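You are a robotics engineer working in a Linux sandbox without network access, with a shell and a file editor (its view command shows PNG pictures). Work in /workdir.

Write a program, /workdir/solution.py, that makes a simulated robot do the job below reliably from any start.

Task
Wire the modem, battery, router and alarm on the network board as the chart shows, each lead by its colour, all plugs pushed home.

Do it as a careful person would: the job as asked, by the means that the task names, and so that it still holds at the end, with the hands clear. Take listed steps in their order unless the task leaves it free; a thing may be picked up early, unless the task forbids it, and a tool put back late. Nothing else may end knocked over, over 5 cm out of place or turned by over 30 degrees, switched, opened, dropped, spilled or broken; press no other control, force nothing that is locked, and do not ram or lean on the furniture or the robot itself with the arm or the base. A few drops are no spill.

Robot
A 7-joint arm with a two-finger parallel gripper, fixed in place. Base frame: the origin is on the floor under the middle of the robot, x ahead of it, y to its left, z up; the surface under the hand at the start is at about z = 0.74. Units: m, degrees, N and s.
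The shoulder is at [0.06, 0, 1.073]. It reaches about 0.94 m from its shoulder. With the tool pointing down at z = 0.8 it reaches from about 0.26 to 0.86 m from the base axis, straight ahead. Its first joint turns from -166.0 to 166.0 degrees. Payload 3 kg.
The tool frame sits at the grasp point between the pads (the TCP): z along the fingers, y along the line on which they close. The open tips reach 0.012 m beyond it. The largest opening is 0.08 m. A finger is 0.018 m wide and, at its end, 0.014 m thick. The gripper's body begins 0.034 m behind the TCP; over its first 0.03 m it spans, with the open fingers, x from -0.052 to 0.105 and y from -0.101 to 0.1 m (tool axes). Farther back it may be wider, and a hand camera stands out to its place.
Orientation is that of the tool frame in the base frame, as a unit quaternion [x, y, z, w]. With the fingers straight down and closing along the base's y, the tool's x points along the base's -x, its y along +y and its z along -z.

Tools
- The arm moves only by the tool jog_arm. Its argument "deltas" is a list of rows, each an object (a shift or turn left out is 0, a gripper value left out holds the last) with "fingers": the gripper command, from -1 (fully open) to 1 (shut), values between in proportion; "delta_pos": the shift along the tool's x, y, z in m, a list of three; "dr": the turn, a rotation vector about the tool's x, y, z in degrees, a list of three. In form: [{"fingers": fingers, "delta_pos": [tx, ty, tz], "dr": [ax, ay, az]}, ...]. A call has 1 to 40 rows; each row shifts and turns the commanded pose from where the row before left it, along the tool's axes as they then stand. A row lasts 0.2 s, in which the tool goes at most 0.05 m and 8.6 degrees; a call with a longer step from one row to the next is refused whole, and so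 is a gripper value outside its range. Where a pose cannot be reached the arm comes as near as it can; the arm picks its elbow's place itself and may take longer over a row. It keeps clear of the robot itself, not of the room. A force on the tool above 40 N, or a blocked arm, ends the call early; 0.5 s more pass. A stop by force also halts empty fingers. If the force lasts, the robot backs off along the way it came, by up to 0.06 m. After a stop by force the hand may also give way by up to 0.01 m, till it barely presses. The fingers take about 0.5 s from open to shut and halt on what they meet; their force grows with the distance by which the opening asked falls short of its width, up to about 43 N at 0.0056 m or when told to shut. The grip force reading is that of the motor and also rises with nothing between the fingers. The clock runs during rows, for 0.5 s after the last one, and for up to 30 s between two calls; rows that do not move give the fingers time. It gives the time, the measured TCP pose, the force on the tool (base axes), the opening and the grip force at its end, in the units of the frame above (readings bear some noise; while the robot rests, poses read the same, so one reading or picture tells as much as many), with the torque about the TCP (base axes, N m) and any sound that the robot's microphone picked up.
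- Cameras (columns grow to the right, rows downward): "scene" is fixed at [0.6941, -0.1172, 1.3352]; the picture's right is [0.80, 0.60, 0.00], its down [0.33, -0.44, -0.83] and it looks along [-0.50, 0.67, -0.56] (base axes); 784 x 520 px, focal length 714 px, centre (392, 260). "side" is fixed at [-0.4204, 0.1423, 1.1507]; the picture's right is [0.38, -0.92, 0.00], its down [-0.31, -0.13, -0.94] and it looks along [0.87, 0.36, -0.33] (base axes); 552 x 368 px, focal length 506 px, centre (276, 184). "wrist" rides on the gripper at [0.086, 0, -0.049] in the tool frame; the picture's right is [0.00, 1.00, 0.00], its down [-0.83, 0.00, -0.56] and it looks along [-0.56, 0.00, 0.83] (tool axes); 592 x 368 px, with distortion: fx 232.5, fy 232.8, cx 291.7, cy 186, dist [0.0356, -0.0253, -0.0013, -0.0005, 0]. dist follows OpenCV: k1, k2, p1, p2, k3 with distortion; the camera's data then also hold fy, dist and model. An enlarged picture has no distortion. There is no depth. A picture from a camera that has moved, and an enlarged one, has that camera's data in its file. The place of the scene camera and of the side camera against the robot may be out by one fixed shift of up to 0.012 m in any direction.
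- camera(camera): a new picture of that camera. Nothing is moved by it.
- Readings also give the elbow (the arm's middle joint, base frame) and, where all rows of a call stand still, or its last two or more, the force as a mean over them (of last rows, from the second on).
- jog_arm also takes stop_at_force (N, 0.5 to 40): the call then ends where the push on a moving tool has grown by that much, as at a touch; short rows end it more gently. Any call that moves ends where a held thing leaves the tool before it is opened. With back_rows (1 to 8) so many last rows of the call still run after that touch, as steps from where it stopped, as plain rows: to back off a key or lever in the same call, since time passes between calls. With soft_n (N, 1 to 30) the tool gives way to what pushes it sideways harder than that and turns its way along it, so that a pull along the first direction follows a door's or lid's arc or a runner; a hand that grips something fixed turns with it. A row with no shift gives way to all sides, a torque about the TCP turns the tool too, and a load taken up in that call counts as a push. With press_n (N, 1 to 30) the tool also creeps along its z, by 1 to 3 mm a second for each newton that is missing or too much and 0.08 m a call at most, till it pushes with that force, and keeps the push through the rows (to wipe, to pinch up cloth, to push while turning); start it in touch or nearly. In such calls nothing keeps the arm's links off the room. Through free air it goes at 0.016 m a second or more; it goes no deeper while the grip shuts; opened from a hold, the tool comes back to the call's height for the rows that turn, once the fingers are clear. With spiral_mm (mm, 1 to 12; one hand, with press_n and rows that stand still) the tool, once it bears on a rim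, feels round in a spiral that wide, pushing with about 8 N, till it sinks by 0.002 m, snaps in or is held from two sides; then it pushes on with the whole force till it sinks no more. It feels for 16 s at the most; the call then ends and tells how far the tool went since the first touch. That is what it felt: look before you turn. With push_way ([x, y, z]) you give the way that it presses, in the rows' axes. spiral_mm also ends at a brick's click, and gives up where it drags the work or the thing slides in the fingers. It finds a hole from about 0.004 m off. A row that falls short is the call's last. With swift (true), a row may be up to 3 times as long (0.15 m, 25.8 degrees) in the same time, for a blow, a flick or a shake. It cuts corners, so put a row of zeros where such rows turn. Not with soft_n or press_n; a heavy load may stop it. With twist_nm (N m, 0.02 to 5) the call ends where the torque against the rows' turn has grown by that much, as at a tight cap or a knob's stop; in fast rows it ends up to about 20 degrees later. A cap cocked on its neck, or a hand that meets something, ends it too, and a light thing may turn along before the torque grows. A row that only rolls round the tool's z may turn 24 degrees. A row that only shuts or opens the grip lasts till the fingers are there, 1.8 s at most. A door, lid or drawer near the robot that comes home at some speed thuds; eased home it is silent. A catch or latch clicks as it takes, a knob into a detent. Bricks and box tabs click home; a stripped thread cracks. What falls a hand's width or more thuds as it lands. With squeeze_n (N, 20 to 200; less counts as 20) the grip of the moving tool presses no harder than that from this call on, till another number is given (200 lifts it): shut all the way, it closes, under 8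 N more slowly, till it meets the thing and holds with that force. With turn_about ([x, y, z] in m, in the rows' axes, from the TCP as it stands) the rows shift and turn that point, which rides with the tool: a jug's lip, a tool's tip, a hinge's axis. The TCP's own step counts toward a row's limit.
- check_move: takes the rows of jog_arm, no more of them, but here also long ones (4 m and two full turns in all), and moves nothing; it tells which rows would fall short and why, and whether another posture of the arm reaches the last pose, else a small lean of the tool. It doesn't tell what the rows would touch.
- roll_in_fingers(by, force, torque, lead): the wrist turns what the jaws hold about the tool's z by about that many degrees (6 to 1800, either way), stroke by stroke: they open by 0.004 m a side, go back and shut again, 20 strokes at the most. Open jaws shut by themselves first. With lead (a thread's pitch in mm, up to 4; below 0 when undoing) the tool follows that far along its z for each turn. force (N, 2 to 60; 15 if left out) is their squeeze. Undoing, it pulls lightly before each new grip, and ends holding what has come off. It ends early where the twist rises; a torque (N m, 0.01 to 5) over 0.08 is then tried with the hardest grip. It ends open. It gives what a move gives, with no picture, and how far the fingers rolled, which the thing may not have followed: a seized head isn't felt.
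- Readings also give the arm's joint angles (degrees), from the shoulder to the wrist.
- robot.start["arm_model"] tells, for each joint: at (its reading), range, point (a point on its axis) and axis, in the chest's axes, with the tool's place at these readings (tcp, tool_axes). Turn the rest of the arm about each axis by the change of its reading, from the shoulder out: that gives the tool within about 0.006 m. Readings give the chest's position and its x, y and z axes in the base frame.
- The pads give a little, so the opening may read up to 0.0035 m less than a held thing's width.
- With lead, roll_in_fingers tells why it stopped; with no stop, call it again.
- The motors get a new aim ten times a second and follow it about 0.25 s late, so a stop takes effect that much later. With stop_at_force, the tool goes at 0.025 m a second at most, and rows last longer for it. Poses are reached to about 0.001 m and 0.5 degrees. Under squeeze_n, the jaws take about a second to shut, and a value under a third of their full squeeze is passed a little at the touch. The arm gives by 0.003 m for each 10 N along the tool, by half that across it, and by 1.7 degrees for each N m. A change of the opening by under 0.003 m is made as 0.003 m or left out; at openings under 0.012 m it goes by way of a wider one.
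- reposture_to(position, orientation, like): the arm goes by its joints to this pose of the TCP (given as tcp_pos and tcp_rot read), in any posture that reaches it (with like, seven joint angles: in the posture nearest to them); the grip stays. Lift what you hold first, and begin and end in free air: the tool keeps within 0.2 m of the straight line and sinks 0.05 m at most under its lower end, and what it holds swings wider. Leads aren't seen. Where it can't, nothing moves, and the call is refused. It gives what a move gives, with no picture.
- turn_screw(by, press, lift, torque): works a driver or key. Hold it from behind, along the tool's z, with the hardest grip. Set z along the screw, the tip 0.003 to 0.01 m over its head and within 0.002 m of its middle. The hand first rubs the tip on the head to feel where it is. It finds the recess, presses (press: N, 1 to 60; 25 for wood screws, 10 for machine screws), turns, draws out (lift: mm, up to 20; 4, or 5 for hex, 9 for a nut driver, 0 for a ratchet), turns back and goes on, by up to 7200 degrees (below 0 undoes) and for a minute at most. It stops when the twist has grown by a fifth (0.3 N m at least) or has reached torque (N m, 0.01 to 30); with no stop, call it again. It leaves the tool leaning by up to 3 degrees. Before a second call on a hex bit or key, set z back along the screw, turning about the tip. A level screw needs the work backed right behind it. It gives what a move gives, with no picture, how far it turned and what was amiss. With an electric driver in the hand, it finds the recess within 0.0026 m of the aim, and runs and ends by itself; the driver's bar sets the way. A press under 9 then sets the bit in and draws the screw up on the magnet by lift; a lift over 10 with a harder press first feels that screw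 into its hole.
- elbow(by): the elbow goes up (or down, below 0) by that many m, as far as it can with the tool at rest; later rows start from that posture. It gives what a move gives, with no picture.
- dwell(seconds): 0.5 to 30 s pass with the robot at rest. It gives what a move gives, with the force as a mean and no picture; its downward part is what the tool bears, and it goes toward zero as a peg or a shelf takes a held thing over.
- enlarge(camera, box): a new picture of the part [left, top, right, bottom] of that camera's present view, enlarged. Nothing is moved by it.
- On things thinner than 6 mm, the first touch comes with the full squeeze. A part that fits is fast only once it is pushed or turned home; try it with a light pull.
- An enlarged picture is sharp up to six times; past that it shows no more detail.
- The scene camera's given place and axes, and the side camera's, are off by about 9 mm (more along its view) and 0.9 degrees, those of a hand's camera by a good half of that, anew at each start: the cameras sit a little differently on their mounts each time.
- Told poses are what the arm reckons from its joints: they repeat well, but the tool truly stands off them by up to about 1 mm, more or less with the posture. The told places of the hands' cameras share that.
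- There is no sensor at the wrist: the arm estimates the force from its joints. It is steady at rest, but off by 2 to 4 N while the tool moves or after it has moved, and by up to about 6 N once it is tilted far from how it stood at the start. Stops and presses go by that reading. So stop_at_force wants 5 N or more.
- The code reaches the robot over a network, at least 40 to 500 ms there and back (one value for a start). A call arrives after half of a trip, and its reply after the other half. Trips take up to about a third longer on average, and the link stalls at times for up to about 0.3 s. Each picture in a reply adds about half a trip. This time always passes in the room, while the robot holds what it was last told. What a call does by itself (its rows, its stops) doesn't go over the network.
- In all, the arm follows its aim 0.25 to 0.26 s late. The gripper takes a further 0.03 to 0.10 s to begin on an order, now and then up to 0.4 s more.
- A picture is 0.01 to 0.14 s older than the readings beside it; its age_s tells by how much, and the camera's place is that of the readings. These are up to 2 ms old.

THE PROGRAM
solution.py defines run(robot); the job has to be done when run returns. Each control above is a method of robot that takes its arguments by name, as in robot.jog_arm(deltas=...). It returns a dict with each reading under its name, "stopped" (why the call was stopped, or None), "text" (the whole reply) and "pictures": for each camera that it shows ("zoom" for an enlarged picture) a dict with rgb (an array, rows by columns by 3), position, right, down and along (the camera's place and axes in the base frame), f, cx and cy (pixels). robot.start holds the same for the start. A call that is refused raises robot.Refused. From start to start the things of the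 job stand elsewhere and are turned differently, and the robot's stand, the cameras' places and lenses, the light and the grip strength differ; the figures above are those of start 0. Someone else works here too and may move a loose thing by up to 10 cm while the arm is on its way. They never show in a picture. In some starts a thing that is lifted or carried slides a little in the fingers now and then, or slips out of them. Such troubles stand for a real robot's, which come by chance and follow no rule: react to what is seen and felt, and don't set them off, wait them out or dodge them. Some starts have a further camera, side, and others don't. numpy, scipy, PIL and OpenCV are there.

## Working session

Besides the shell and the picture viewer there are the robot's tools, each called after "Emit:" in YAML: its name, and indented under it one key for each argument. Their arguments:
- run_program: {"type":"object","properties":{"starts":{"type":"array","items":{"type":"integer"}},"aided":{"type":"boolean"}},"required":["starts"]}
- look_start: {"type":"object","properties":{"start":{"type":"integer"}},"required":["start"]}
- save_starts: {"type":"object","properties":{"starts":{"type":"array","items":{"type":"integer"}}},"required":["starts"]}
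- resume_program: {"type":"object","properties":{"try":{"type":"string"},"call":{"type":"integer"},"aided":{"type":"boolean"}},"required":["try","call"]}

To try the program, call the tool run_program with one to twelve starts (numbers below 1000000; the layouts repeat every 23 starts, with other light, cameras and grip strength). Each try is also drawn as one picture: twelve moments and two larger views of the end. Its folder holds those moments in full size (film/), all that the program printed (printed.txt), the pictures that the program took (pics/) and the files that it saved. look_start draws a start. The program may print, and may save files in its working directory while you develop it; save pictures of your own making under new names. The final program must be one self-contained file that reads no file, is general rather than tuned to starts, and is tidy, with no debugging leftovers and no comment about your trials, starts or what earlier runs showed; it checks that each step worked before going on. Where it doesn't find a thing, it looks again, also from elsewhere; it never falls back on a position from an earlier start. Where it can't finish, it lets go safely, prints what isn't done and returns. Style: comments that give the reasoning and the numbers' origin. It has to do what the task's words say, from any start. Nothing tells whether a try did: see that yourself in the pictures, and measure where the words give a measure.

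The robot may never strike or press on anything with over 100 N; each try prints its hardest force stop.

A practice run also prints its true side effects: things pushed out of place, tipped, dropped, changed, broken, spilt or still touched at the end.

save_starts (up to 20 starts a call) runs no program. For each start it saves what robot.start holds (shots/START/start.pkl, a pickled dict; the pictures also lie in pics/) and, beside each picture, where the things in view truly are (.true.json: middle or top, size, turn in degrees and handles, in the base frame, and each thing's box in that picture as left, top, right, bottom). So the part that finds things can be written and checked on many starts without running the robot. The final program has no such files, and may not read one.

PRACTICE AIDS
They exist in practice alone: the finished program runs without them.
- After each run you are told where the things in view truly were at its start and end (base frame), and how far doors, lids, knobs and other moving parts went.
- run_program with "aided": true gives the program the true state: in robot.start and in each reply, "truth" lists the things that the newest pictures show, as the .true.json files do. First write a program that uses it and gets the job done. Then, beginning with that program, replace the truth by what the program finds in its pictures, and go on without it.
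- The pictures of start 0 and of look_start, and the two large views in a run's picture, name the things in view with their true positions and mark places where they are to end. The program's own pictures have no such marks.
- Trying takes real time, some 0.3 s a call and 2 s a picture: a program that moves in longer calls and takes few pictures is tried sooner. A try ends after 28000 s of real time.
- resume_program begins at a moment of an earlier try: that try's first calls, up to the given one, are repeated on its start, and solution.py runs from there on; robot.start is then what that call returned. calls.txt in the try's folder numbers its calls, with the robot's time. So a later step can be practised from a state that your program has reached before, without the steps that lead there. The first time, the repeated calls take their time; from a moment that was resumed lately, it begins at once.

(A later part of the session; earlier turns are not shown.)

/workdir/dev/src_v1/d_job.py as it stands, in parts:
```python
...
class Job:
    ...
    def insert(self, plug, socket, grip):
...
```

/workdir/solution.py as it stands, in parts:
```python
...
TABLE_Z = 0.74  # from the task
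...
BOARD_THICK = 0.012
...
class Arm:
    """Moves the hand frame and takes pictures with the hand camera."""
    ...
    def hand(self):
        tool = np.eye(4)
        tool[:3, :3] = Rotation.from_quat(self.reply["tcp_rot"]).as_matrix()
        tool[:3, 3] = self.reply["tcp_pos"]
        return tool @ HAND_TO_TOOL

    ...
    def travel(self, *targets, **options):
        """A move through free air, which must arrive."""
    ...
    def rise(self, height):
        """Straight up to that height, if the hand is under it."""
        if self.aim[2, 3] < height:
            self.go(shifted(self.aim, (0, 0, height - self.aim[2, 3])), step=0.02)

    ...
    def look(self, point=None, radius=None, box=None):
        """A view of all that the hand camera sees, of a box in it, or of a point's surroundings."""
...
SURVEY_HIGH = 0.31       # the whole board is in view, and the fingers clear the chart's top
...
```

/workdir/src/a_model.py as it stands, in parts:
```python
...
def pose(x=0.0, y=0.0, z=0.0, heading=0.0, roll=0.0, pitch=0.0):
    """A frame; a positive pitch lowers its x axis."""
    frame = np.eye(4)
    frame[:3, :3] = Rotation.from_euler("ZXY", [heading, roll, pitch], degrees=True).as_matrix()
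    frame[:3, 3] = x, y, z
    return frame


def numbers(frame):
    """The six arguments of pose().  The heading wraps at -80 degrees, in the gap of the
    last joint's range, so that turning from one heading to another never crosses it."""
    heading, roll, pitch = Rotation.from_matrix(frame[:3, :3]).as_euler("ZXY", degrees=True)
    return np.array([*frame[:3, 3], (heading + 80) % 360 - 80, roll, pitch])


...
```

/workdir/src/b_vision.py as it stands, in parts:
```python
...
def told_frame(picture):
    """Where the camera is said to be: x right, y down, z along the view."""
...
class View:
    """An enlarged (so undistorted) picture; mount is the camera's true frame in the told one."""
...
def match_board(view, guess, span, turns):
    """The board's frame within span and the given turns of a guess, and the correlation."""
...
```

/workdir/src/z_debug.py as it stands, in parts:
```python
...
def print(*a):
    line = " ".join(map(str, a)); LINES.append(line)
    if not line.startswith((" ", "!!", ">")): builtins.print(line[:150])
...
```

View /workdir/runs/025_start21/film.png

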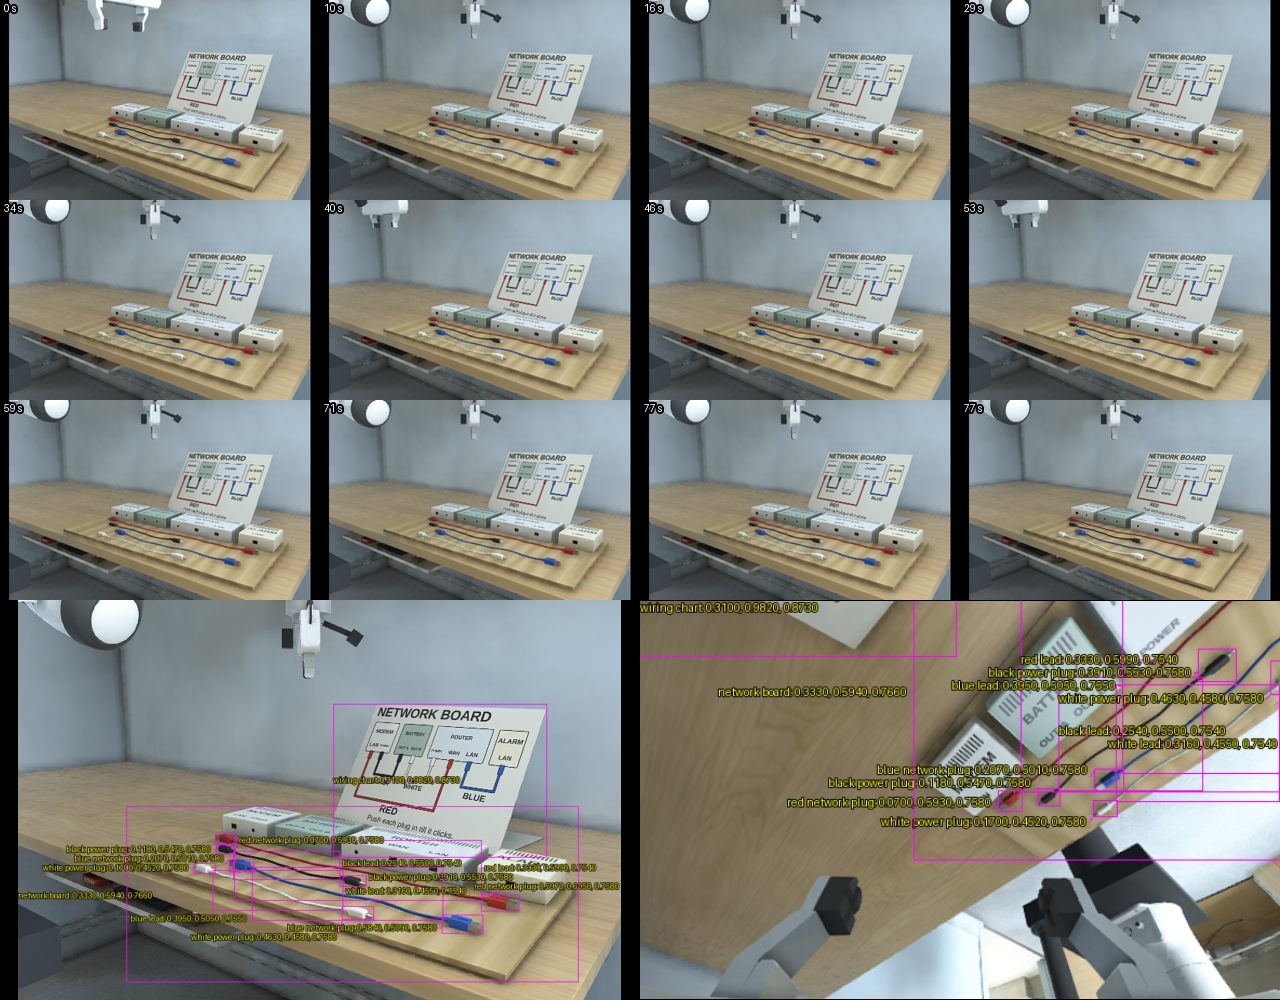

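View /workdir/runs/025_start21/pics/002_zoom.png

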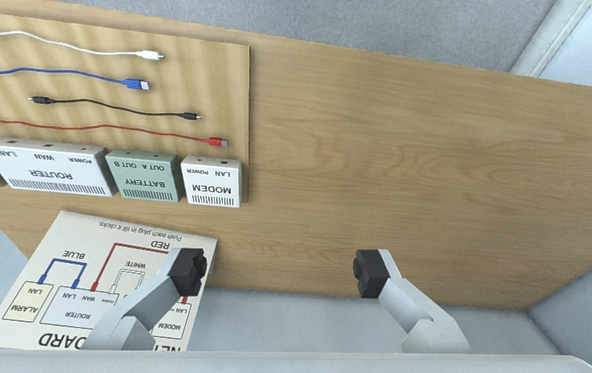

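```bash
cd /workdir; cat src/a_model.py; cat src/b_vision.py
```

```text
"""Wire the network board as its chart shows.

The hand camera finds the board and is calibrated on its sockets.  If the far socket is
out of reach, the board is drawn a little nearer.  Then, plug by plug: look over the
board, take the plug by its flat sides, sight its socket, measure how the plug sits in
the fingers, and press it in till it snaps.  A last look checks that all are still home.

Frames (4x4 matrices; metres and degrees):
  board  origin on the board's top under the middle of the boxes' front faces;
         u along the row from modem to alarm, v into the boxes, z up
  plug   origin in the middle of the body; x toward the nose, z toward the latch
  hand   origin at the TCP; x away from the hand camera, z toward the wrist, so that
         a plug is held with its axes along the hand's and the camera behind it
"""
import cv2
import numpy as np
from scipy.optimize import least_squares, minimize
from scipy.spatial.transform import Rotation
from scipy.stats import siegelslopes

# The sockets' places along the row, triangulated from hand camera pictures.
SOCKETS = {
    "modem LAN": -0.281, "modem POWER": -0.229,
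    "battery OUT A": -0.138, "battery OUT B": -0.082,
    "router POWER": 0.007, "router WAN": 0.077, "router LAN": 0.147,
    "alarm LAN": 0.265,
}
# The chart, in the order of work.  The short power leads come first, because the long
# network leads sweep over the board as they bend.  Red lies in front of blue's sockets,
# so it precedes blue; the alarm, farthest from the arm, gets blue's nearest end.
CHART = {
    "black": ("modem POWER", "battery OUT A"),
    "white": ("battery OUT B", "router POWER"),
    "red": ("modem LAN", "router WAN"),
    "blue": ("alarm LAN", "router LAN"),
}
ORDER = [(colour, socket) for colour, ends in CHART.items() for socket in ends]
NETWORK_LEADS = ("red", "blue")

TABLE_Z = 0.74  # from the task

# The board's build, measured in rectified hand camera pictures.
BOARD_THICK = 0.012
BOARD_U, BOARD_FRONT = 0.33, -0.215  # half its length; v of its front edge
BOARD_MIDDLE = (0, -0.045, 0)
BOXES = ((-0.315, -0.195), (-0.175, -0.045), (-0.025, 0.195), (0.215, 0.315))
BOX_DEPTH, BOX_HIGH = 0.11, 0.04
SOCKET_HIGH = 0.0212

# Both kinds of plug have a body of this length and height, and a 10 mm boot behind it.
BODY_HALF, AXIS_HIGH, BOOT = 0.013, 0.006, 0.010

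TIP = 0.012  # the fingertips reach so far beyond the TCP, by the robot's description
HAND_TO_TOOL = np.diag([-1.0, 1.0, -1.0, 1.0])


class Setback(Exception):
    """A step did not work; the work can go on after a new look."""


# ---------------------------------------------------------------- geometry

def pose(x=0.0, y=0.0, z=0.0, heading=0.0, roll=0.0, pitch=0.0):
    """A frame; a positive pitch lowers its x axis."""
    frame = np.eye(4)
    frame[:3, :3] = Rotation.from_euler("ZXY", [heading, roll, pitch], degrees=True).as_matrix()
    frame[:3, 3] = x, y, z
    return frame


def numbers(frame):
    """The six arguments of pose().  The heading wraps at -80 degrees, in the gap of the
    last joint's range, so that turning from one heading to another never crosses it."""
    heading, roll, pitch = Rotation.from_matrix(frame[:3, :3]).as_euler("ZXY", degrees=True)
    return np.array([*frame[:3, 3], (heading + 80) % 360 - 80, roll, pitch])


def carry(frame, points):
    """Points given in a frame, in the frame's parent."""
    return np.asarray(points, float) @ frame[:3, :3].T + frame[:3, 3]


def shifted(frame, shift):
    moved = frame.copy()
    moved[:3, 3] += shift
    return moved


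def apart(a, b):
    """Distance and angle between two frames."""
    turn = Rotation.from_matrix(a[:3, :3].T @ b[:3, :3]).magnitude()
    return np.linalg.norm(a[:3, 3] - b[:3, 3]), np.degrees(turn)


inverse = np.linalg.inv


def rounded_box(half, radius):
    """Points whose convex hull is a box with rounded edges."""
    ways = np.array([(i, j, k) for i in range(5) for j in range(5 - i) for k in [4 - i - j]], float)
    ways /= np.linalg.norm(ways, axis=1, keepdims=True)
    octant = np.array(half) - radius + radius * ways
    signs = np.array([(i, j, k) for i in (-1, 1) for j in (-1, 1) for k in (-1, 1)])
    return (signs[:, None] * octant).reshape(-1, 3)


def cone(x0, r0, x1, r1):
    turn = np.linspace(0, 2 * np.pi, 24, endpoint=False)
    return np.vstack([np.c_[np.full(24, x), r * np.cos(turn), r * np.sin(turn)]
                      for x, r in ((x0, r0), (x1, r1))])


class Plug:
    """The shape of a lead's plugs and sockets, measured in enlarged pictures."""

    def __init__(self, colour):
        self.colour = colour
        self.network = colour in NETWORK_LEADS
        self.width = 0.015 if self.network else 0.012
        self.nose = 0.013 if self.network else 0.010
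        self.axis = 0.0065 if self.network else 0.006  # over the body's underside
        rounding = 0.002 if self.network else 0.004
        back = -BODY_HALF - BOOT
        self.parts = [rounded_box((BODY_HALF, self.width / 2, self.axis), rounding),
                      cone(-BODY_HALF, 0.0039, back, 0.0027)]
        self.cord = cone(back + 0.001, 0.002, back - 0.008, 0.002)


def seat(socket, out=0.0):
    """A plug's frame on the board when it is in the socket, or so far short of home."""
    return pose(SOCKETS[socket], -BODY_HALF - out, SOCKET_HIGH, 90)


# ---------------------------------------------------------------- pictures

def told_frame(picture):
    """Where the camera is said to be: x right, y down, z along the view."""
    frame = np.eye(4)
    axes = np.column_stack([picture[name] for name in ("right", "down", "along")])
    frame[:3, :3] = Rotation.from_matrix(axes).as_matrix()
    frame[:3, 3] = picture["position"]
    return frame


class View:
    """An enlarged (so undistorted) picture; mount is the camera's true frame in the told one."""

    def __init__(self, picture, told, mount):
        self.rgb = np.ascontiguousarray(picture["rgb"])
        self.told = told
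        self.frame = self.told @ mount
        self.f = picture["f"]
        self.centre = np.array([picture["cx"], picture["cy"]]) - 0.5  # pixel middles are whole

    def project(self, points, mount=None):
        seen = carry(inverse(self.frame if mount is None else self.told @ mount), points)
        return self.f * seen[..., :2] / np.maximum(seen[..., 2:], 1e-3) + self.centre

    def shows(self, pixels, margin=0):
        high, wide = self.rgb.shape[:2]
        return ((pixels >= margin) & (pixels <= np.array([wide, high]) - 1 - margin)).all(-1)

    def sample(self, image, points):
        """The image's values at a grid of points in space, and which of them it shows."""
        pixels = self.project(points).astype(np.float32)
        values = cv2.remap(image, pixels, None, cv2.INTER_LINEAR, borderMode=cv2.BORDER_REPLICATE)
        return values, self.shows(pixels)

    def wood(self):
        """The board's colour in this light: the median of all that is tan."""
        pixels = self.rgb[::4, ::4].reshape(-1, 3).astype(np.float32)
        r, g, b = pixels.T
        tan = (r > 0.97 * g) & (r < 1.5 * g) & (b < 0.85 * g) & (g > 50)
        return np.median(pixels[tan] if tan.sum() > 100 else pixels, axis=0) + 1


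def grid(frame, xs, ys, z=0.0):
    x, y = np.meshgrid(xs, ys)
    return carry(frame, np.stack([x, y, np.full_like(x, z)], -1))


def likeness(rgb, wood, colour):
    """About 1 on a lead of this colour and 0 on wood.  Divided by the wood's colour, the
    plastics read (0.9, 0.3, 0.4), (0.3, 0.6, 1.5), (1.2, 1.4, 2.0) and (0.25, 0.3, 0.4);
    differences between the channels ignore shadows on the wood."""
    r, g, b = np.moveaxis(rgb.astype(np.float32) / np.float32(wood), -1, 0)
    if colour == "red":
        return (r - g) / 0.55
    if colour == "blue":
        return np.minimum((b - r) / 1.1, (1 - r) / 0.6)
    if colour == "white":
        return np.minimum((b - r) / 0.6, 2 * r - 1)
    return (1 - np.maximum(np.maximum(r, g), 0.5 * b)) / 0.7


# ---------------------------------------------------------------- the board

def board_pattern(u, v):
    """log(green/red) and log(blue/red) of the board's parts, less the wood's."""
    tints = ((0.17, 0.6), (0.32, 0.6), (0.2, 0.66), (0.15, 0.42))  # white, green, white, cream
    pattern = np.zeros(u.shape + (2,), np.float32)
    for (left, right), tint in zip(BOXES, tints):
        pattern[(u > left) & (u < right) & (v > 0) & (v < BOX_DEPTH)] = tint
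    return pattern * np.float32([3, 1])  # green tells the ends apart, so it weighs more


def match_board(view, guess, span, turns):
    """The board's frame within span and the given turns of a guess, and the correlation."""
    rgb = cv2.GaussianBlur(view.rgb, (0, 0), 1.5).astype(np.float32) / view.wood() + 0.02
    tints = np.clip(np.log(rgb[..., 1:] / rgb[..., :1]), 0, [0.35, 0.65]).astype(np.float32)
    tints *= np.float32([3, 1])

    def footprints(frame, us, vs):
        # A box covers both its foot and its top; this strips off its slanting sides.
        foot, shown = view.sample(tints, grid(frame, us, vs, 0.004))
        top, _ = view.sample(tints, grid(frame, us, vs, BOX_HIGH))
        return np.minimum(foot, top) * shown[..., None]

    def axes(step, more=0.0):
        return np.arange(-0.35 - more, 0.35 + more, step), np.arange(-0.09 - more, 0.13 + more, step)

    step = 0.005
    pattern = board_pattern(*np.meshgrid(*axes(step)))
    found = []
    for turn in turns:
        frame = guess @ pose(heading=turn)
        scores = cv2.matchTemplate(footprints(frame, *axes(step, span)), pattern, cv2.TM_CCOEFF_NORMED)
        _, score, _, (i, j) = cv2.minMaxLoc(scores)
        found.append((score, frame @ pose(i * step - span, j * step - span)))
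    rough = max(found, key=lambda item: item[0])[1]

    fine = axes(0.002)
    pattern = cv2.GaussianBlur(board_pattern(*np.meshgrid(fine[0], fine[1])), (0, 0), 1.0)

    def moved(x):  # a degree moves the row's ends by 5 mm
        return rough @ pose(x[0] * 0.005, x[1] * 0.005, 0, x[2])

    def misfit(x):
        return -cv2.matchTemplate(footprints(moved(x), *fine), pattern, cv2.TM_CCOEFF_NORMED)[0, 0]

    best = minimize(misfit, np.zeros(3), method="Nelder-Mead", options={
        "initial_simplex": np.vstack([np.zeros(3), np.eye(3)]), "xatol": 0.05, "fatol": 1e-3})
    return moved(best.x), -best.fun


def socket_point(board, socket):
    return carry(board, (SOCKETS[socket], 0, SOCKET_HIGH))


def match_sockets(view, board, sockets, span):
    """Sightings (view, socket, pixel) of the sockets that show as dark marks of the right
    shape, all shifted alike, by span at most, from where they are expected."""
    step, side = 0.00025, 0.010
    marks = np.arange(-40, 41) * step
    x, y = np.meshgrid(marks, marks)
    around = np.arange(-round((span + side) / step), round((span + side) / step) + 1) * step
    grey = np.log(view.rgb.mean(-1, dtype=np.float32) + 10)
    faces, scores = {}, {}
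    for name in sockets:
        if not view.shows(view.project(socket_point(board, name)), 8):
            continue
        # Network sockets are 12.5 x 9 mm, power sockets 6.4 mm across.
        dark = (abs(x) < 0.00625) & (abs(y) < 0.0045) if "AN" in name else np.hypot(x, y) < 0.0032
        inner = slice(None) if "AN" in name else slice(12, -12)
        mark = cv2.GaussianBlur(-dark.astype(np.float32), (0, 0), 2)[inner, inner]
        faces[name] = board @ pose(SOCKETS[name], 0, SOCKET_HIGH, roll=90)
        flat, _ = view.sample(grey, grid(faces[name], around, around))
        scores[name] = cv2.matchTemplate(flat[inner, inner], mark, cv2.TM_CCOEFF_NORMED)
    if not scores:
        return []
    slack = np.ones((25, 25), np.uint8)  # the shifts may differ by 3 mm
    votes = sum(cv2.dilate(np.maximum(score, 0), slack) ** 4 for score in scores.values())
    _, _, _, peak = cv2.minMaxLoc(cv2.GaussianBlur(votes, (0, 0), 4))
    near = np.zeros(votes.shape, np.uint8)
    cv2.circle(near, peak, 20, 1, -1)
    found = []
    for name, score in scores.items():
        _, best, _, (i, j) = cv2.minMaxLoc(score, near)
        pixel = view.project(carry(faces[name], (around[i + 40], around[j + 40], 0)))
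        if best > 0.8 and view.shows(pixel, 8):  # a half hidden mark would give a false middle
            found.append((view, name, pixel))
    return found


def fit_to_sockets(sightings, board, mount, calibrate):
    """Board frame (and, to calibrate, its height and the camera's mount) that best explain
    the sightings; also their root mean square miss, in metres at the sockets."""
    # How far each unknown is likely to be off (mm and degrees): the board's u, v and heading,
    # then its height, which the table's gives, and the mount, as the task states its errors.
    leeway = np.array([10, 10, 3, 0.3, 5, 5, 5, 0.6, 0.6, 0.6] if calibrate else [10, 10, 0.5])

    def frames(x):
        x = np.r_[x, np.zeros(10 - len(x))]
        middle = pose(np.mean([SOCKETS[name] for _, name, _ in sightings]))
        return (board @ middle @ pose(x[0] / 1e3, x[1] / 1e3, x[3] / 1e3, x[2]) @ inverse(middle),
                mount @ pose(*x[4:7] / 1e3, *x[7:]))

    def misses(x):
        new_board, new_mount = frames(x)
        out = []
        for view, name, pixel in sightings:
            point = socket_point(new_board, name)
            scale = np.linalg.norm(point - view.frame[:3, 3]) / view.f
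            out.append((view.project(point, new_mount) - pixel) * scale)
        return np.ravel(out)

    # A sighting is good to about 0.2 mm.
    best = least_squares(lambda x: np.r_[misses(x) / 0.0002, x / leeway], np.zeros(len(leeway)),
                         loss="soft_l1", f_scale=2)
    return (*frames(best.x), np.sqrt(np.mean(misses(best.x) ** 2)))


# ---------------------------------------------------------------- the plugs

MAP_STEP = 0.001


def lead_map(views, points, colour):
    """How much a grid of points looks like a lead, from 0 to 1.  Each place is compared
    with the wood around it, which takes out glare and the arm's shadow."""
    maps = []
    for view in views:
        flat, shown = view.sample(view.rgb, points)
        wood = cv2.medianBlur(flat, 51).astype(np.float32) + 1
        maps.append(np.clip(likeness(flat, wood, colour) * 1.6 - 0.3, 0, 1) * shown)
    return np.max(maps, axis=0)


def spot_plugs(views, frame, plug, xs, ys):
    """(score, frame) of all that looks like such a plug lying on a frame's floor, best first:
    a body of the lead's colour with a boot behind it, and bare wood beside it and ahead."""
    low, middle, high = (lead_map(views, grid(frame, xs, ys, z), plug.colour)
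                         for z in (0.003, AXIS_HIGH, 0.009))
    solid = np.minimum(low, high)  # a body fills both heights, a cord does not
    x, y = np.meshgrid(*[np.arange(-30, 31) * MAP_STEP] * 2)
    headings = np.arange(0, 360, 10)
    scores = []
    for heading in headings:
        turned = carry(pose(heading=-heading), np.stack([x, y, 0 * x], -1))
        along, across = turned[..., 0], abs(turned[..., 1])

        def mean(image, region):
            return cv2.filter2D(image, -1, (region / region.sum()).astype(np.float32))

        body = mean(solid, (abs(along) < 0.012) & (across < plug.width / 2 - 0.001))
        beside = mean(solid, (abs(along) < 0.02) & (abs(across - plug.width / 2 - 0.004) < 0.002))
        ahead = mean(solid, (along > 0.0155) & (along < 0.029) & (across < 0.005))
        boot = mean(middle, (along < -0.015) & (along > -0.029) & (across < 0.002))
        scores.append(body * (0.6 + 0.4 * boot) - 0.7 * beside - 0.4 * ahead)
    scores = np.array(scores)
    best = scores.max(0)
    found = []
    while True:
        _, score, _, (i, j) = cv2.minMaxLoc(best)
        if score < 0.3:
            return found
        found.append((score, frame @ pose(xs[i], ys[j], AXIS_HIGH, headings[scores[:, j, i].argmax()])))
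        cv2.circle(best, (i, j), 30, 0, -1)


def outline(view, plug, frame, held):
    """Points of the plug's model on its silhouette, and their outward normals in the picture."""
    pixels = [view.project(carry(frame, part)).astype(np.float32) for part in plug.parts + [plug.cord]]
    rings = [cv2.convexHull(part, returnPoints=False)[:, 0] for part in pixels]
    points, normals = [], []
    for k, part in enumerate(plug.parts):
        ring = np.r_[rings[k], rings[k][0]]
        sides = np.diff(pixels[k][ring], axis=0)
        lengths = np.linalg.norm(sides, axis=1)
        ends = np.r_[0, np.cumsum(lengths)]
        for at in np.arange(0, ends[-1], ends[-1] / (90 if k == 0 else 40)):
            i = min(np.searchsorted(ends, at, "right") - 1, len(sides) - 1)
            share = (at - ends[i]) / max(lengths[i], 1e-6)
            point = part[ring[i]] * (1 - share) + part[ring[i + 1]] * share
            pixel = tuple(map(float, pixels[k][ring[i]] + share * sides[i]))
            covered = any(cv2.pointPolygonTest(pixels[m][rings[m]], pixel, True) > -2
                          for m in range(len(pixels)) if m != k)
            # The pads sink into the sides that they hold, and hide their true edge.
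            padded = held and k == 0 and abs(point[0]) < 0.0085 and abs(point[1]) > 0.004
            if not covered and not padded:
                points.append(point)
                normals.append(np.array([sides[i][1], -sides[i][0]]) / max(lengths[i], 1e-6))
    return np.array(points), np.array(normals)


def find_edges(view, image, pixels, normals, reach):
    """Where the image drops most along each normal, within reach pixels, and by how much."""
    steps = np.arange(-np.ceil(reach) - 2, np.ceil(reach) + 2.1, 0.5)
    lines = (pixels[:, None] + steps[:, None] * normals[:, None]).astype(np.float32)
    profile = cv2.remap(image, lines, None, cv2.INTER_LINEAR, borderMode=cv2.BORDER_REPLICATE)
    drop = profile[:, :-8] - profile[:, 8:]  # over 4 pixels, outward
    steps = steps[4:-4]
    peak = (drop * np.exp(-0.5 * (steps / reach) ** 2)).argmax(1)
    strength = drop[np.arange(len(peak)), peak] * view.shows(pixels)
    weights = np.maximum(drop - 0.6 * strength[:, None], 0) * (abs(steps - steps[peak, None]) < 3)
    offsets = (weights * steps).sum(1) / (weights.sum(1) + 1e-9)
    return pixels + offsets[:, None] * normals, strength


def fit_plug(views, plug, guess, leeway, search, held=False):
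    """Lay the plug's silhouettes on the edges of its colour, starting from a guess that may
    be off by leeway (mm and degrees, as in pose) and by search (m) in the pictures.
    Gives the frame and the share of the silhouettes that lies on an edge."""
    images = [cv2.GaussianBlur(likeness(view.rgb, view.wood(), plug.colour), (0, 0), 0.8) for view in views]
    prior = np.array(leeway, float) ** -2
    x = np.zeros(6)

    def moved(x):
        return guess @ pose(*x[:3] / 1e3, *x[3:])

    for reach in np.geomspace(search, 0.0006, 8):
        matches, strength = [], []
        for view, image in zip(views, images):
            per_metre = view.f / carry(inverse(view.frame), guess[:3, 3])[2]
            points, normals = outline(view, plug, moved(x), held)
            edges, drops = find_edges(view, image, view.project(carry(moved(x), points)), normals,
                                      reach * per_metre)
            matches.append((view, points, edges, normals / per_metre))
            strength += list(drops)
        trust = np.where(np.array(strength) > 0.1, np.minimum(np.array(strength) / 0.3, 1), 0)

        def gaps(x):
            return np.concatenate([((view.project(carry(moved(x), points)) - edges) * normals).sum(1)
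                                   for view, points, edges, normals in matches])

        noise = max(0.00015, reach / 5)  # an edge is good to 0.15 mm once the search has narrowed
        for _ in range(3):
            gap = gaps(x) / noise
            slopes = np.array([(gaps(x + 0.01 * e) / noise - gap) / 0.01 for e in np.eye(6)]).T
            weighted = slopes.T * trust / (1 + (gap / 2) ** 2)
            x = x - np.linalg.solve(weighted @ slopes + np.diag(prior), weighted @ gap + prior * x)
    return moved(x), np.mean((trust > 0) & (abs(gaps(x)) < 0.0005))
```

```bash
cd /workdir; cat src/z_debug.py; cat src/z_faults.py; cat build.sh; ls shots; ls dev
```

```text
# ================================================================ DEBUG (development only)
import pickle, functools, time as _time, traceback
np.set_printoptions(precision=1, suppress=True, linewidth=200)
LOG = []
LINES = []
import builtins
def print(*a):
    line = " ".join(map(str, a)); LINES.append(line)
    if not line.startswith((" ", "!!", ">")): builtins.print(line[:150])
STATE = {"truth": {}, "n": 0}
def mm(T): return numbers(T) * [1e3, 1e3, 1e3, 1, 1, 1]
def _truth_near(colour, point):
    best = None
    for t in STATE.get("last") or []:
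        if t["name"].startswith(colour) and "plug" in t["name"]:
            d = np.linalg.norm(np.array(t["centre"]) - point)
            if best is None or d < best[0]: best = (d, t)
    return None if best is None else best[1]
class _Robot:
    def __init__(s, r): s._r = r; s.start = r.start; s.Refused = r.Refused
    def __getattr__(s, k):
        f = getattr(s._r, k)
        def g(**kw):
            rep = f(**kw); STATE["n"] += 1
            if rep.get("truth"): STATE["last"] = rep["truth"]
            if "tcp_pos" in rep: STATE["reply"] = rep
            if k == "elbow": print("   elbow", rep["joint angles"])
            if k == "enlarge":
                LOG.append(dict(kind="pic", n=STATE.get("pic", 0) + 1, reply={a: b for a, b in STATE["reply"].items() if a != "pictures"}, truth=rep.get("truth")))
                STATE["pic"] = STATE.get("pic", 0) + 1
            if k == "jog_arm" and (rep["stopped"] or "heard" in rep["text"] or "press_n" in kw):
                print("   jog#%d" % STATE["n"], {a: b for a, b in kw.items() if a not in ("deltas", "push_way")}, ' | '.join(l.replace("the tool went since the first touch", "went").split("; the commanded")[0] for l in rep['text'].split('\n') if not l.startswith(('elbow', 'chest', 'tcp_rot', 'joint', 'wrist', 'finger_force', 'time'))))
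            if k == "jog_arm" and STATE.get("in") in ("push_home", "holds_fast"):
                j = STATE["job"]; T = np.eye(4); T[:3, :3] = Rotation.from_quat(rep["tcp_rot"]).as_matrix(); T[:3, 3] = rep["tcp_pos"]
                print("      step", j.on_board(T @ HAND_TO_TOOL @ j.grip) * 1e3 + [0, 13, -22], j.board[:3, :3].T @ rep["force"])
            if k == "jog_arm" and STATE.get("in") in ("push_board", "drag_clear") and rep["tcp_pos"][2] < 0.78:
                j = STATE["job"]
                print("      push", carry(inverse(j.board), rep["tcp_pos"]) * 1e3, j.board[:3, :3].T @ rep["force"], rep["wrist_torque"], rep["stopped"] and rep["stopped"][:60])
            return rep
        return g
_View_init = View.__init__
def _vi(self, picture, told, mount):
    _View_init(self, picture, told, mount); self.n = STATE.get("pic", 0); self.mount = mount
View.__init__ = _vi
_fit_plug = fit_plug
def fit_plug(views, plug, guess, leeway, search, held=False):
    F, q = _fit_plug(views, plug, guess, leeway, search, held)
    t = _truth_near(plug.colour, F[:3, 3]); s = ""
    if t is not None:
        c = carry(F, (0.0015 if plug.network else 0, 0, 0)); e = F[:3, :3].T @ (c - t["centre"]) * 1e3
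        cg = carry(guess, (0.0015 if plug.network else 0, 0, 0)); eg = F[:3, :3].T @ (cg - t["centre"]) * 1e3
        s = f"ERR {e} dh {(numbers(F)[3]-t['yaw']-90+180)%360-180:.1f} tilt {t['tilt']} guessERR {eg}"
    if not STATE.get("quiet"): print(f"   fit pic{[v.n for v in views]} held={held} {mm(F)} d={mm(inverse(guess)@F)} q={q:.2f} {s}")
    LOG.append(dict(kind="fit", views=[(v.n, v.frame) for v in views], colour=plug.colour, guess=guess, F=F, q=q, held=held, truth=t, leeway=leeway, search=search))
    return F, q
_spot = spot_plugs
def spot_plugs(views, frame, plug, xs, ys):
    r = _spot(views, frame, plug, xs, ys)
    print(f"   spot pic{[v.n for v in views]}", [(round(s, 2), mm(inverse(frame) @ f)[[0, 1, 3]].round().tolist()) for s, f in r[:5]])
    LOG.append(dict(kind="spot", views=[(v.n, v.frame) for v in views], colour=plug.colour, frame=frame, r=r, xs=xs, ys=ys))
    return r
_mb = match_board
def match_board(view, guess, span, turns):
    B, s = _mb(view, guess, span, turns)
    t = [t for t in STATE.get("last") or [] if t["name"] == "network board"]
    print(f"   board pic{view.n} {mm(B)[:4]} score {s:.2f}", (t[0]["centre"], t[0]["yaw"]) if t else "")
    LOG.append(dict(kind="board", views=[(view.n, view.frame)], guess=guess, B=B, s=s))
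    return B, s
_fts = fit_to_sockets
def fit_to_sockets(sightings, board, mount, calibrate):
    B, M, miss = _fts(sightings, board, mount, calibrate)
    print(f"   sockets pic{sorted({v.n for v,_,_ in sightings})} n={len(sightings)} {mm(B)[:4]} d={mm(inverse(board)@B)[:4]} miss {miss*1e3:.2f}", mm(M) if calibrate else [n for _, n, _ in sightings])
    LOG.append(dict(kind="sockets", B=B, M=M, views=[(v.n, v.frame) for v, _, _ in sightings]))
    return B, M, miss
def _wrap(name):
    f = getattr(Job, name)
    def g(self, *a, **k):
        print(f">{name} call#{STATE['n']} t={self.arm.reply['time_s']}", [x.colour if isinstance(x, Plug) else x for x in a if isinstance(x, (str, Plug, int, float))])
        STATE["job"] = self; STATE["in"] = name
        try: return f(self, *a, **k)
        finally: STATE["in"] = None
    setattr(Job, name, g)
for _n in ("plug_in", "take", "enter", "push_board", "check", "drag_clear", "take_at_socket", "push_home", "holds_fast", "let_go"):
    if hasattr(Job, _n): _wrap(_n)
_pa = Job.plug_at
def _plug_at(self, plug, socket):
    STATE["quiet"] = True; n = len(LOG)
    r = _pa(self, plug, socket); STATE["quiet"] = False
    print("   plug_at", plug.colour, socket, "pic", STATE["pic"], None if r is None else round(r * 1e3, 1), [round(float(l["q"]), 2) for l in LOG[n:] if l["kind"] == "fit"])
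    return r
Job.plug_at = _plug_at
_Sb = Setback.__init__
def _sb(self, *a):
    _Sb(self, *a); print("!! Setback", a, "call#%d" % STATE["n"], "pic", STATE.get("pic"))
Setback.__init__ = _sb
_run = run
def run(robot):
    try:
        _run(_Robot(robot))
    finally:
        pickle.dump(LOG, open("log.pkl", "wb"))
        open("dbg.txt", "w").write("\n".join(LINES) + "\n")

# ---- fault injection (development only): FAULTS[(socket)] = kind, first attempt only
FAULTS = {}
_done = set()
def _fault(job, socket, where):
    k = FAULTS.get(socket)
    if not k or socket in _done or k[0] != where: return
    _done.add(socket); print("!! FAULT", socket, k); k[1](job, socket)
def drop(job, socket): job.arm.open_to(job.arm.gap + 0.004); job.arm.open_to(0)
def half_drop(f):
    def g(job, socket):
        a = numbers(job.arm.aim); b = numbers(job.holding(socket, 0.04, 0.0, 0.036)); job.arm.travel(pose(*(a + (b - a) * f)), step=0.015); drop(job, socket)
    return g
def lay(u, v, h):
    def g(job, socket):
        T = job.board @ pose(u, v, 0.006, h) @ inverse(job.grip)
        job.arm.travel(shifted(T, (0, 0, 0.05)), step=0.015); job.arm.feel(T); job.arm.open_to(job.arm.gap + 0.003); job.grip = None
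        job.arm.rise(0.85); raise Setback("laid")
    return g
def near_box(v):
    def g(job, socket):
        P = numbers(inverse(job.board) @ job.arm.hand @ job.grip); h = 0 if P[3] < 90 else 180
        T = job.board @ pose(P[0], -0.04, 0.006, h) @ inverse(job.grip); arm = job.arm
        arm.travel(shifted(T, (0, 0, 0.05)), step=0.015); arm.feel(T); arm.open_to(arm.gap + 0.003); job.grip = None; arm.rise(0.85); arm.open_to(0)
        T = tips_at(job.board @ pose(P[0], -0.062, 0.002, 90), 0)
        arm.travel(shifted(T, (0, 0, 0.05))); arm.feel(T); arm.go(shifted(T, job.board[:3, 1] * (v - 0.0165 + 0.062)), step=0.003); arm.go(T); arm.rise(0.85)
        raise Setback("laid near box")
    return g
def leave(job, socket): raise Setback("left in socket")
_ss = Job.sight_socket
def _ss2(self, socket):
    STATE["socket"] = socket; _fault(self, socket, "lifted"); _ss(self, socket); _fault(self, socket, "sighted")
Job.sight_socket = _ss2
_en = Job.enter
def _en2(self, plug, socket):
    _en(self, plug, socket); _fault(self, socket, "entered")
Job.enter = _en2
import os
#!/bin/bash
# build.sh [debug ["python line setting FAULTS"]]
cd /workdir
cat src/[a-y]_*.py > solution.py
[ "$1" = debug ] && cat src/z_*.py >> solution.py && echo "$2" >> solution.py
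python3 -m py_compile solution.py && wc -l solution.py; rm -rf __pycache__
0
1
10
11
2
3
4
5
6
7
8
9
ba0.py
base.py
calz.py
cam0.npy
dims.py
ends.py
geo.py
held.py
held2.py
held3.py
lib.py
logm.py
mont.py
posture.py
press.py
reach.py
reach2.py
showfit.py
slides.py
src_v1
steps.py
stops.py
t1.py
t2.py
t3.py
t4.py
t5.py
```

```bash
cd /workdir; cat runs/025_start21/pics/002_zoom.json | head -40; cat runs/025_start21/pics/000_scene.json | head -30; cat runs/025_start21/pics/000_side.json | head -30
cat > dev/f21.py <<'E'
import sys, json, numpy as np
from PIL import Image
sys.path.insert(0,'/workdir')
exec(open('/workdir/src/a_model.py').read()); exec(open('/workdir/src/b_vision.py').read())
np.set_printoptions(precision=3, suppress=True)
d='/workdir/runs/025_start21/pics/'
p=json.load(open(d+'002_zoom.json')); p['rgb']=np.array(Image.open(d+'002_zoom.png').convert('RGB'))
v=View(p,told_frame(p),np.eye(4))
s=json.load(open(d+'000_scene.json'))
o,a=np.array(s['position']),np.array(s['along']); pl=o+a*(0.752-o[2])/a[2]; way=np.degrees(np.arctan2(pl[1],pl[0])); print(pl,way)
ahead=pose(0,0,0.752,way)@pose(0.65)
B,sc=match_board(v,ahead,0.3,np.arange(0,360,4)); print(numbers(B),sc, numbers(ahead))
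B,sc=match_board(v,ahead,0.5,np.arange(0,360,4)); print(numbers(B),sc)
E
python3 dev/f21.py
```

```text
{"position": [-0.0509, 0.4144, 1.154], "right": [-0.992, -0.126, -0.0017], "down": [-0.1054, 0.822, 0.5595], "along": [-0.0691, 0.5553, -0.8288], "f": 209.2, "cx": 284.2, "cy": 186.6, "age_s": 0.024}{"position": [0.8319, -0.1025, 1.0541], "right": [0.7884, 0.6152, 0.0], "down": [0.1154, -0.1479, -0.9822], "along": [-0.6042, 0.7744, -0.1877], "f": 714.3, "cx": 392.0, "cy": 260.0, "age_s": 0.075}{"position": [-0.4743, 0.3559, 1.0537], "right": [0.2688, -0.9632, 0.0], "down": [-0.1938, -0.0541, -0.9795], "along": [0.9435, 0.2633, -0.2012], "f": 474.3, "cx": 276.0, "cy": 184.0, "age_s": 0.102}[-0.141  1.144  0.752] 97.00485991055129
[  0.204   0.735   0.752 180.768   0.      0.   ] 0.7525345087051392 [-0.079  0.645  0.752 97.005  0.     0.   ]
[0.322 0.629 0.752 0.949 0.    0.   ] 0.8267160654067993
```

```bash
cd /workdir; cat > dev/first.py <<'E'
import sys, json, glob, os, re, numpy as np
from PIL import Image
exec(open('/workdir/src/a_model.py').read()); exec(open('/workdir/src/b_vision.py').read())
np.set_printoptions(precision=3, suppress=True)
seen=set()
for d in sorted(glob.glob('/workdir/runs/*start*'), reverse=True):
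    n=int(re.search(r'start(\d+)',d).group(1))
    if n in seen or not os.path.exists(d+'/pics/000_scene.json'): continue
    z=sorted(glob.glob(d+'/pics/*_zoom.json'))
    if len(z)<2: continue
    seen.add(n)
    out=[]
    for c in ('scene','side'):
        f=d+f'/pics/000_{c}.json'
        if not os.path.exists(f): out.append('   -       '); continue
        s=json.load(open(f)); o,a=np.array(s['position']),np.array(s['along']); pl=o+a*(0.752-o[2])/a[2]
        out.append('%4.0f r%.2f '%(np.degrees(np.arctan2(pl[1],pl[0])),np.hypot(*pl[:2])))
    w=json.load(open(d+'/pics/000_wrist.json'))
    p=json.load(open(z[1])); 
    print(os.path.basename(d).ljust(14), n%23, *out, 'wrist', np.array(w['position']), '%.0f'%np.degrees(np.arctan2(w['position'][1],w['position'][0])), 'second', np.array(p['position']), '%.0f'%np.degrees(np.arctan2(p['along'][1],p['along'][0])))
E
python3 dev/first.py | sort -k2 -n
```

```text
006_start0     0   74 r0.61    43 r0.85  wrist [0.322 0.385 1.082] 50 second [0.304 0.312 1.111] 90
015_start46    0   69 r0.53    51 r0.76  wrist [0.239 0.456 1.138] 62 second [0.293 0.311 1.112] 90
017_start23    0   69 r0.52    47 r0.76  wrist [0.356 0.107 1.089] 17 second [0.294 0.31  1.112] 91
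017_start69    0   73 r0.53    41 r0.71  wrist [-0.177  0.388  1.093] 115 second [0.292 0.305 1.112] 90
024_start92    0   69 r0.57    45 r0.67  wrist [0.23  0.419 1.049] 61 second [0.291 0.306 1.112] 90
009_start1     1   64 r0.64    81 r0.74  wrist [0.257 0.444 1.093] 60 second [0.324 0.413 1.111] 90
020_start47    1   62 r0.64    41 r1.04  wrist [0.328 0.38  1.069] 49 second [0.337 0.404 1.11 ] 90
021_start24    1   68 r0.65   107 r0.85  wrist [-0.151  0.411  1.062] 110 second [0.334 0.41  1.112] 90
010_start2     2   42 r1.29   102 r1.03  wrist [0.309 0.279 1.045] 42 second [0.347 0.394 1.112] 94
015_start48    2   72 r0.69    45 r1.22  wrist [-0.115  0.491  1.104] 103 second [0.36  0.388 1.112] 94
022_start25    2   63 r0.59    32 r1.09  wrist [0.277 0.288 1.144] 46 second [0.358 0.391 1.111] 93
010_start3     3   89 r1.03    44 r0.97  wrist [0.4   0.181 1.085] 24 second [0.282 0.415 1.111] 89
017_start49    3   76 r0.65    49 r0.90  wrist [-0.168  0.48   1.099] 109 second [0.29  0.415 1.112] 90
010_start4     4   63 r0.70    54 r1.30  wrist [0.06  0.473 1.07 ] 83 second [0.372 0.397 1.112] 89
022_start27    4   59 r0.65   108 r0.51  wrist [0.319 0.27  1.063] 40 second [0.371 0.41  1.112] 89
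015_start28    5   72 r0.73    47 r0.86  wrist [0.127 0.346 1.083] 70 second [0.357 0.441 1.112] 90
019_start5     5   70 r0.79    47 r0.88  wrist [0.287 0.309 1.051] 47 second [0.343 0.448 1.112] 90
022_start51    5   68 r0.70    54 r1.12  wrist [0.334 0.239 1.142] 36 second [0.35  0.443 1.111] 91
023_start74    5   70 r0.69    46 r0.81  wrist [0.175 0.473 1.075] 70 second [0.353 0.443 1.111] 90
024_start97    5   63 r0.69    92 r1.09  wrist [0.306 0.123 1.115] 22 second [0.35  0.45  1.112] 91
009_start6     6   70 r0.63    91 r0.59  wrist [-0.101  0.377  1.139] 105 second [0.266 0.349 1.112] 92
017_start29    6   72 r0.59    48 r0.76  wrist [0.038 0.543 1.076] 86 second [0.259 0.358 1.111] 91
017_start52    6   73 r0.58    42 r1.13  wrist [0.237 0.362 1.146] 57 second [0.256 0.359 1.111] 92
010_start7     7   57 r0.77    31 r1.04  wrist [0.426 0.221 1.092] 27 second [0.433 0.355 1.113] 90
020_start30    7   69 r0.65    38 r0.83  wrist [-0.046  0.457  1.147] 96 second [0.428 0.354 1.108] 90
009_start8     8   69 r0.61    36 r0.90  wrist [0.047 0.486 1.113] 84 second [0.354 0.404 1.111] 93
022_start31    8   69 r0.74    39 r1.08  wrist [-0.11   0.435  1.148] 104 second [0.35  0.395 1.113] 92
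023_start54    8   64 r0.74    79 r0.79  wrist [-0.079  0.546  1.107] 98 second [0.347 0.394 1.112] 93
023_start77    8   62 r0.63    80 r0.81  wrist [0.25  0.393 1.052] 58 second [0.355 0.393 1.111] 93
014_start9     9   32 r1.24    99 r0.81  wrist [0.398 0.164 1.084] 22 second [0.441 0.346 1.111] 90
017_start32    9   57 r0.74    97 r1.08  wrist [0.432 0.216 1.059] 27 second [0.435 0.345 1.111] 90
023_start55    9   78 r0.63    43 r1.02  wrist [-0.049  0.409  1.102] 97 second [0.445 0.35  1.112] 90
008_start10    10   61 r0.66    88 r0.63  wrist [0.246 0.45  1.104] 61 second [0.242 0.419 1.113] 83
015_start33    10   52 r0.79    86 r0.69  wrist [0.407 0.187 1.042] 25 second [0.247 0.443 1.112] 86
010_start11    11   76 r0.70    51 r0.92  wrist [-0.182  0.477  1.128] 111 second [0.326 0.367 1.112] 90
018_start57    11   53 r0.64    83 r0.63  wrist [0.314 0.272 1.115] 41 second [0.314 0.365 1.113] 90
023_start80    11   70 r0.63    91 r0.63  wrist [-0.042  0.384  1.101] 96 second [0.317 0.37  1.111] 90
022_start1001  12   70 r0.74    88 r0.99  wrist [-0.096  0.56   1.062] 100 second [0.351 0.424 1.112] 90
025_start13    13   71 r0.67    46 r1.01  wrist [0.237 0.458 1.123] 63 second [0.254 0.464 1.111] 89
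025_start14    14   67 r0.66    44 r1.02  wrist [0.182 0.477 1.109] 69 second [0.312 0.428 1.112] 86
025_start15    15   73 r0.68    47 r1.05  wrist [0.273 0.386 1.096] 55 second [0.3   0.454 1.111] 89
025_start16    16   61 r0.67    90 r0.81  wrist [0.351 0.213 1.104] 31 second [0.341 0.448 1.111] 91
025_start17    17   63 r0.78    88 r0.95  wrist [0.301 0.29  1.099] 44 second [0.338 0.41  1.111] 90
025_start18    18  104 r0.85    98 r0.59  wrist [0.156 0.456 1.12 ] 71 second [-0.462  0.638  1.112] -90
025_start19    19   58 r0.68    35 r0.83  wrist [0.075 0.366 1.085] 78 second [0.436 0.314 1.112] 86
025_start20    20   85 r0.77    43 r0.88  wrist [0.303 0.302 1.068] 45 second [0.333 0.395 1.11 ] 93
025_start21    21   97 r1.15    39 r1.20  wrist [0.377 0.263 1.122] 35 second [-0.051  0.415  1.155] 98
025_start22    22   72 r0.75    40 r1.25  wrist [0.425 0.226 1.043] 28 second [0.324 0.468 1.11 ] 91
```

```bash
cd /workdir; cp solution.py dev/solution_v2.py; cp -r src dev/src_v2; cat src/[a-y]_*.py > solution.py; cat >> solution.py <<'E'

def run(robot):
    import pickle
    arm = Arm(robot); floor = TABLE_Z + BOARD_THICK; out = []
    truth = [t for t in robot.start["truth"] if t["name"] == "network board"]
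    arm.rise(floor + SURVEY_HIGH)
    x, y = arm.hand[:2, 3]; here = np.degrees(np.arctan2(y, x))
    for way in np.arange(0, 131, 13):
        try:
            arm.travel(pose(0, 0, floor + SURVEY_HIGH + 0.05, way) @ pose(0.5))
        except Setback as s:
            print(way, s); continue
        v = arm.look()
        out.append((way, dict(rgb=v.rgb, f=v.f, cx=v.centre[0] + .5, cy=v.centre[1] + .5), v.told))
    pickle.dump((truth, here, out), open("looks.pkl", "wb"))
E
```

```text
(no output)
```

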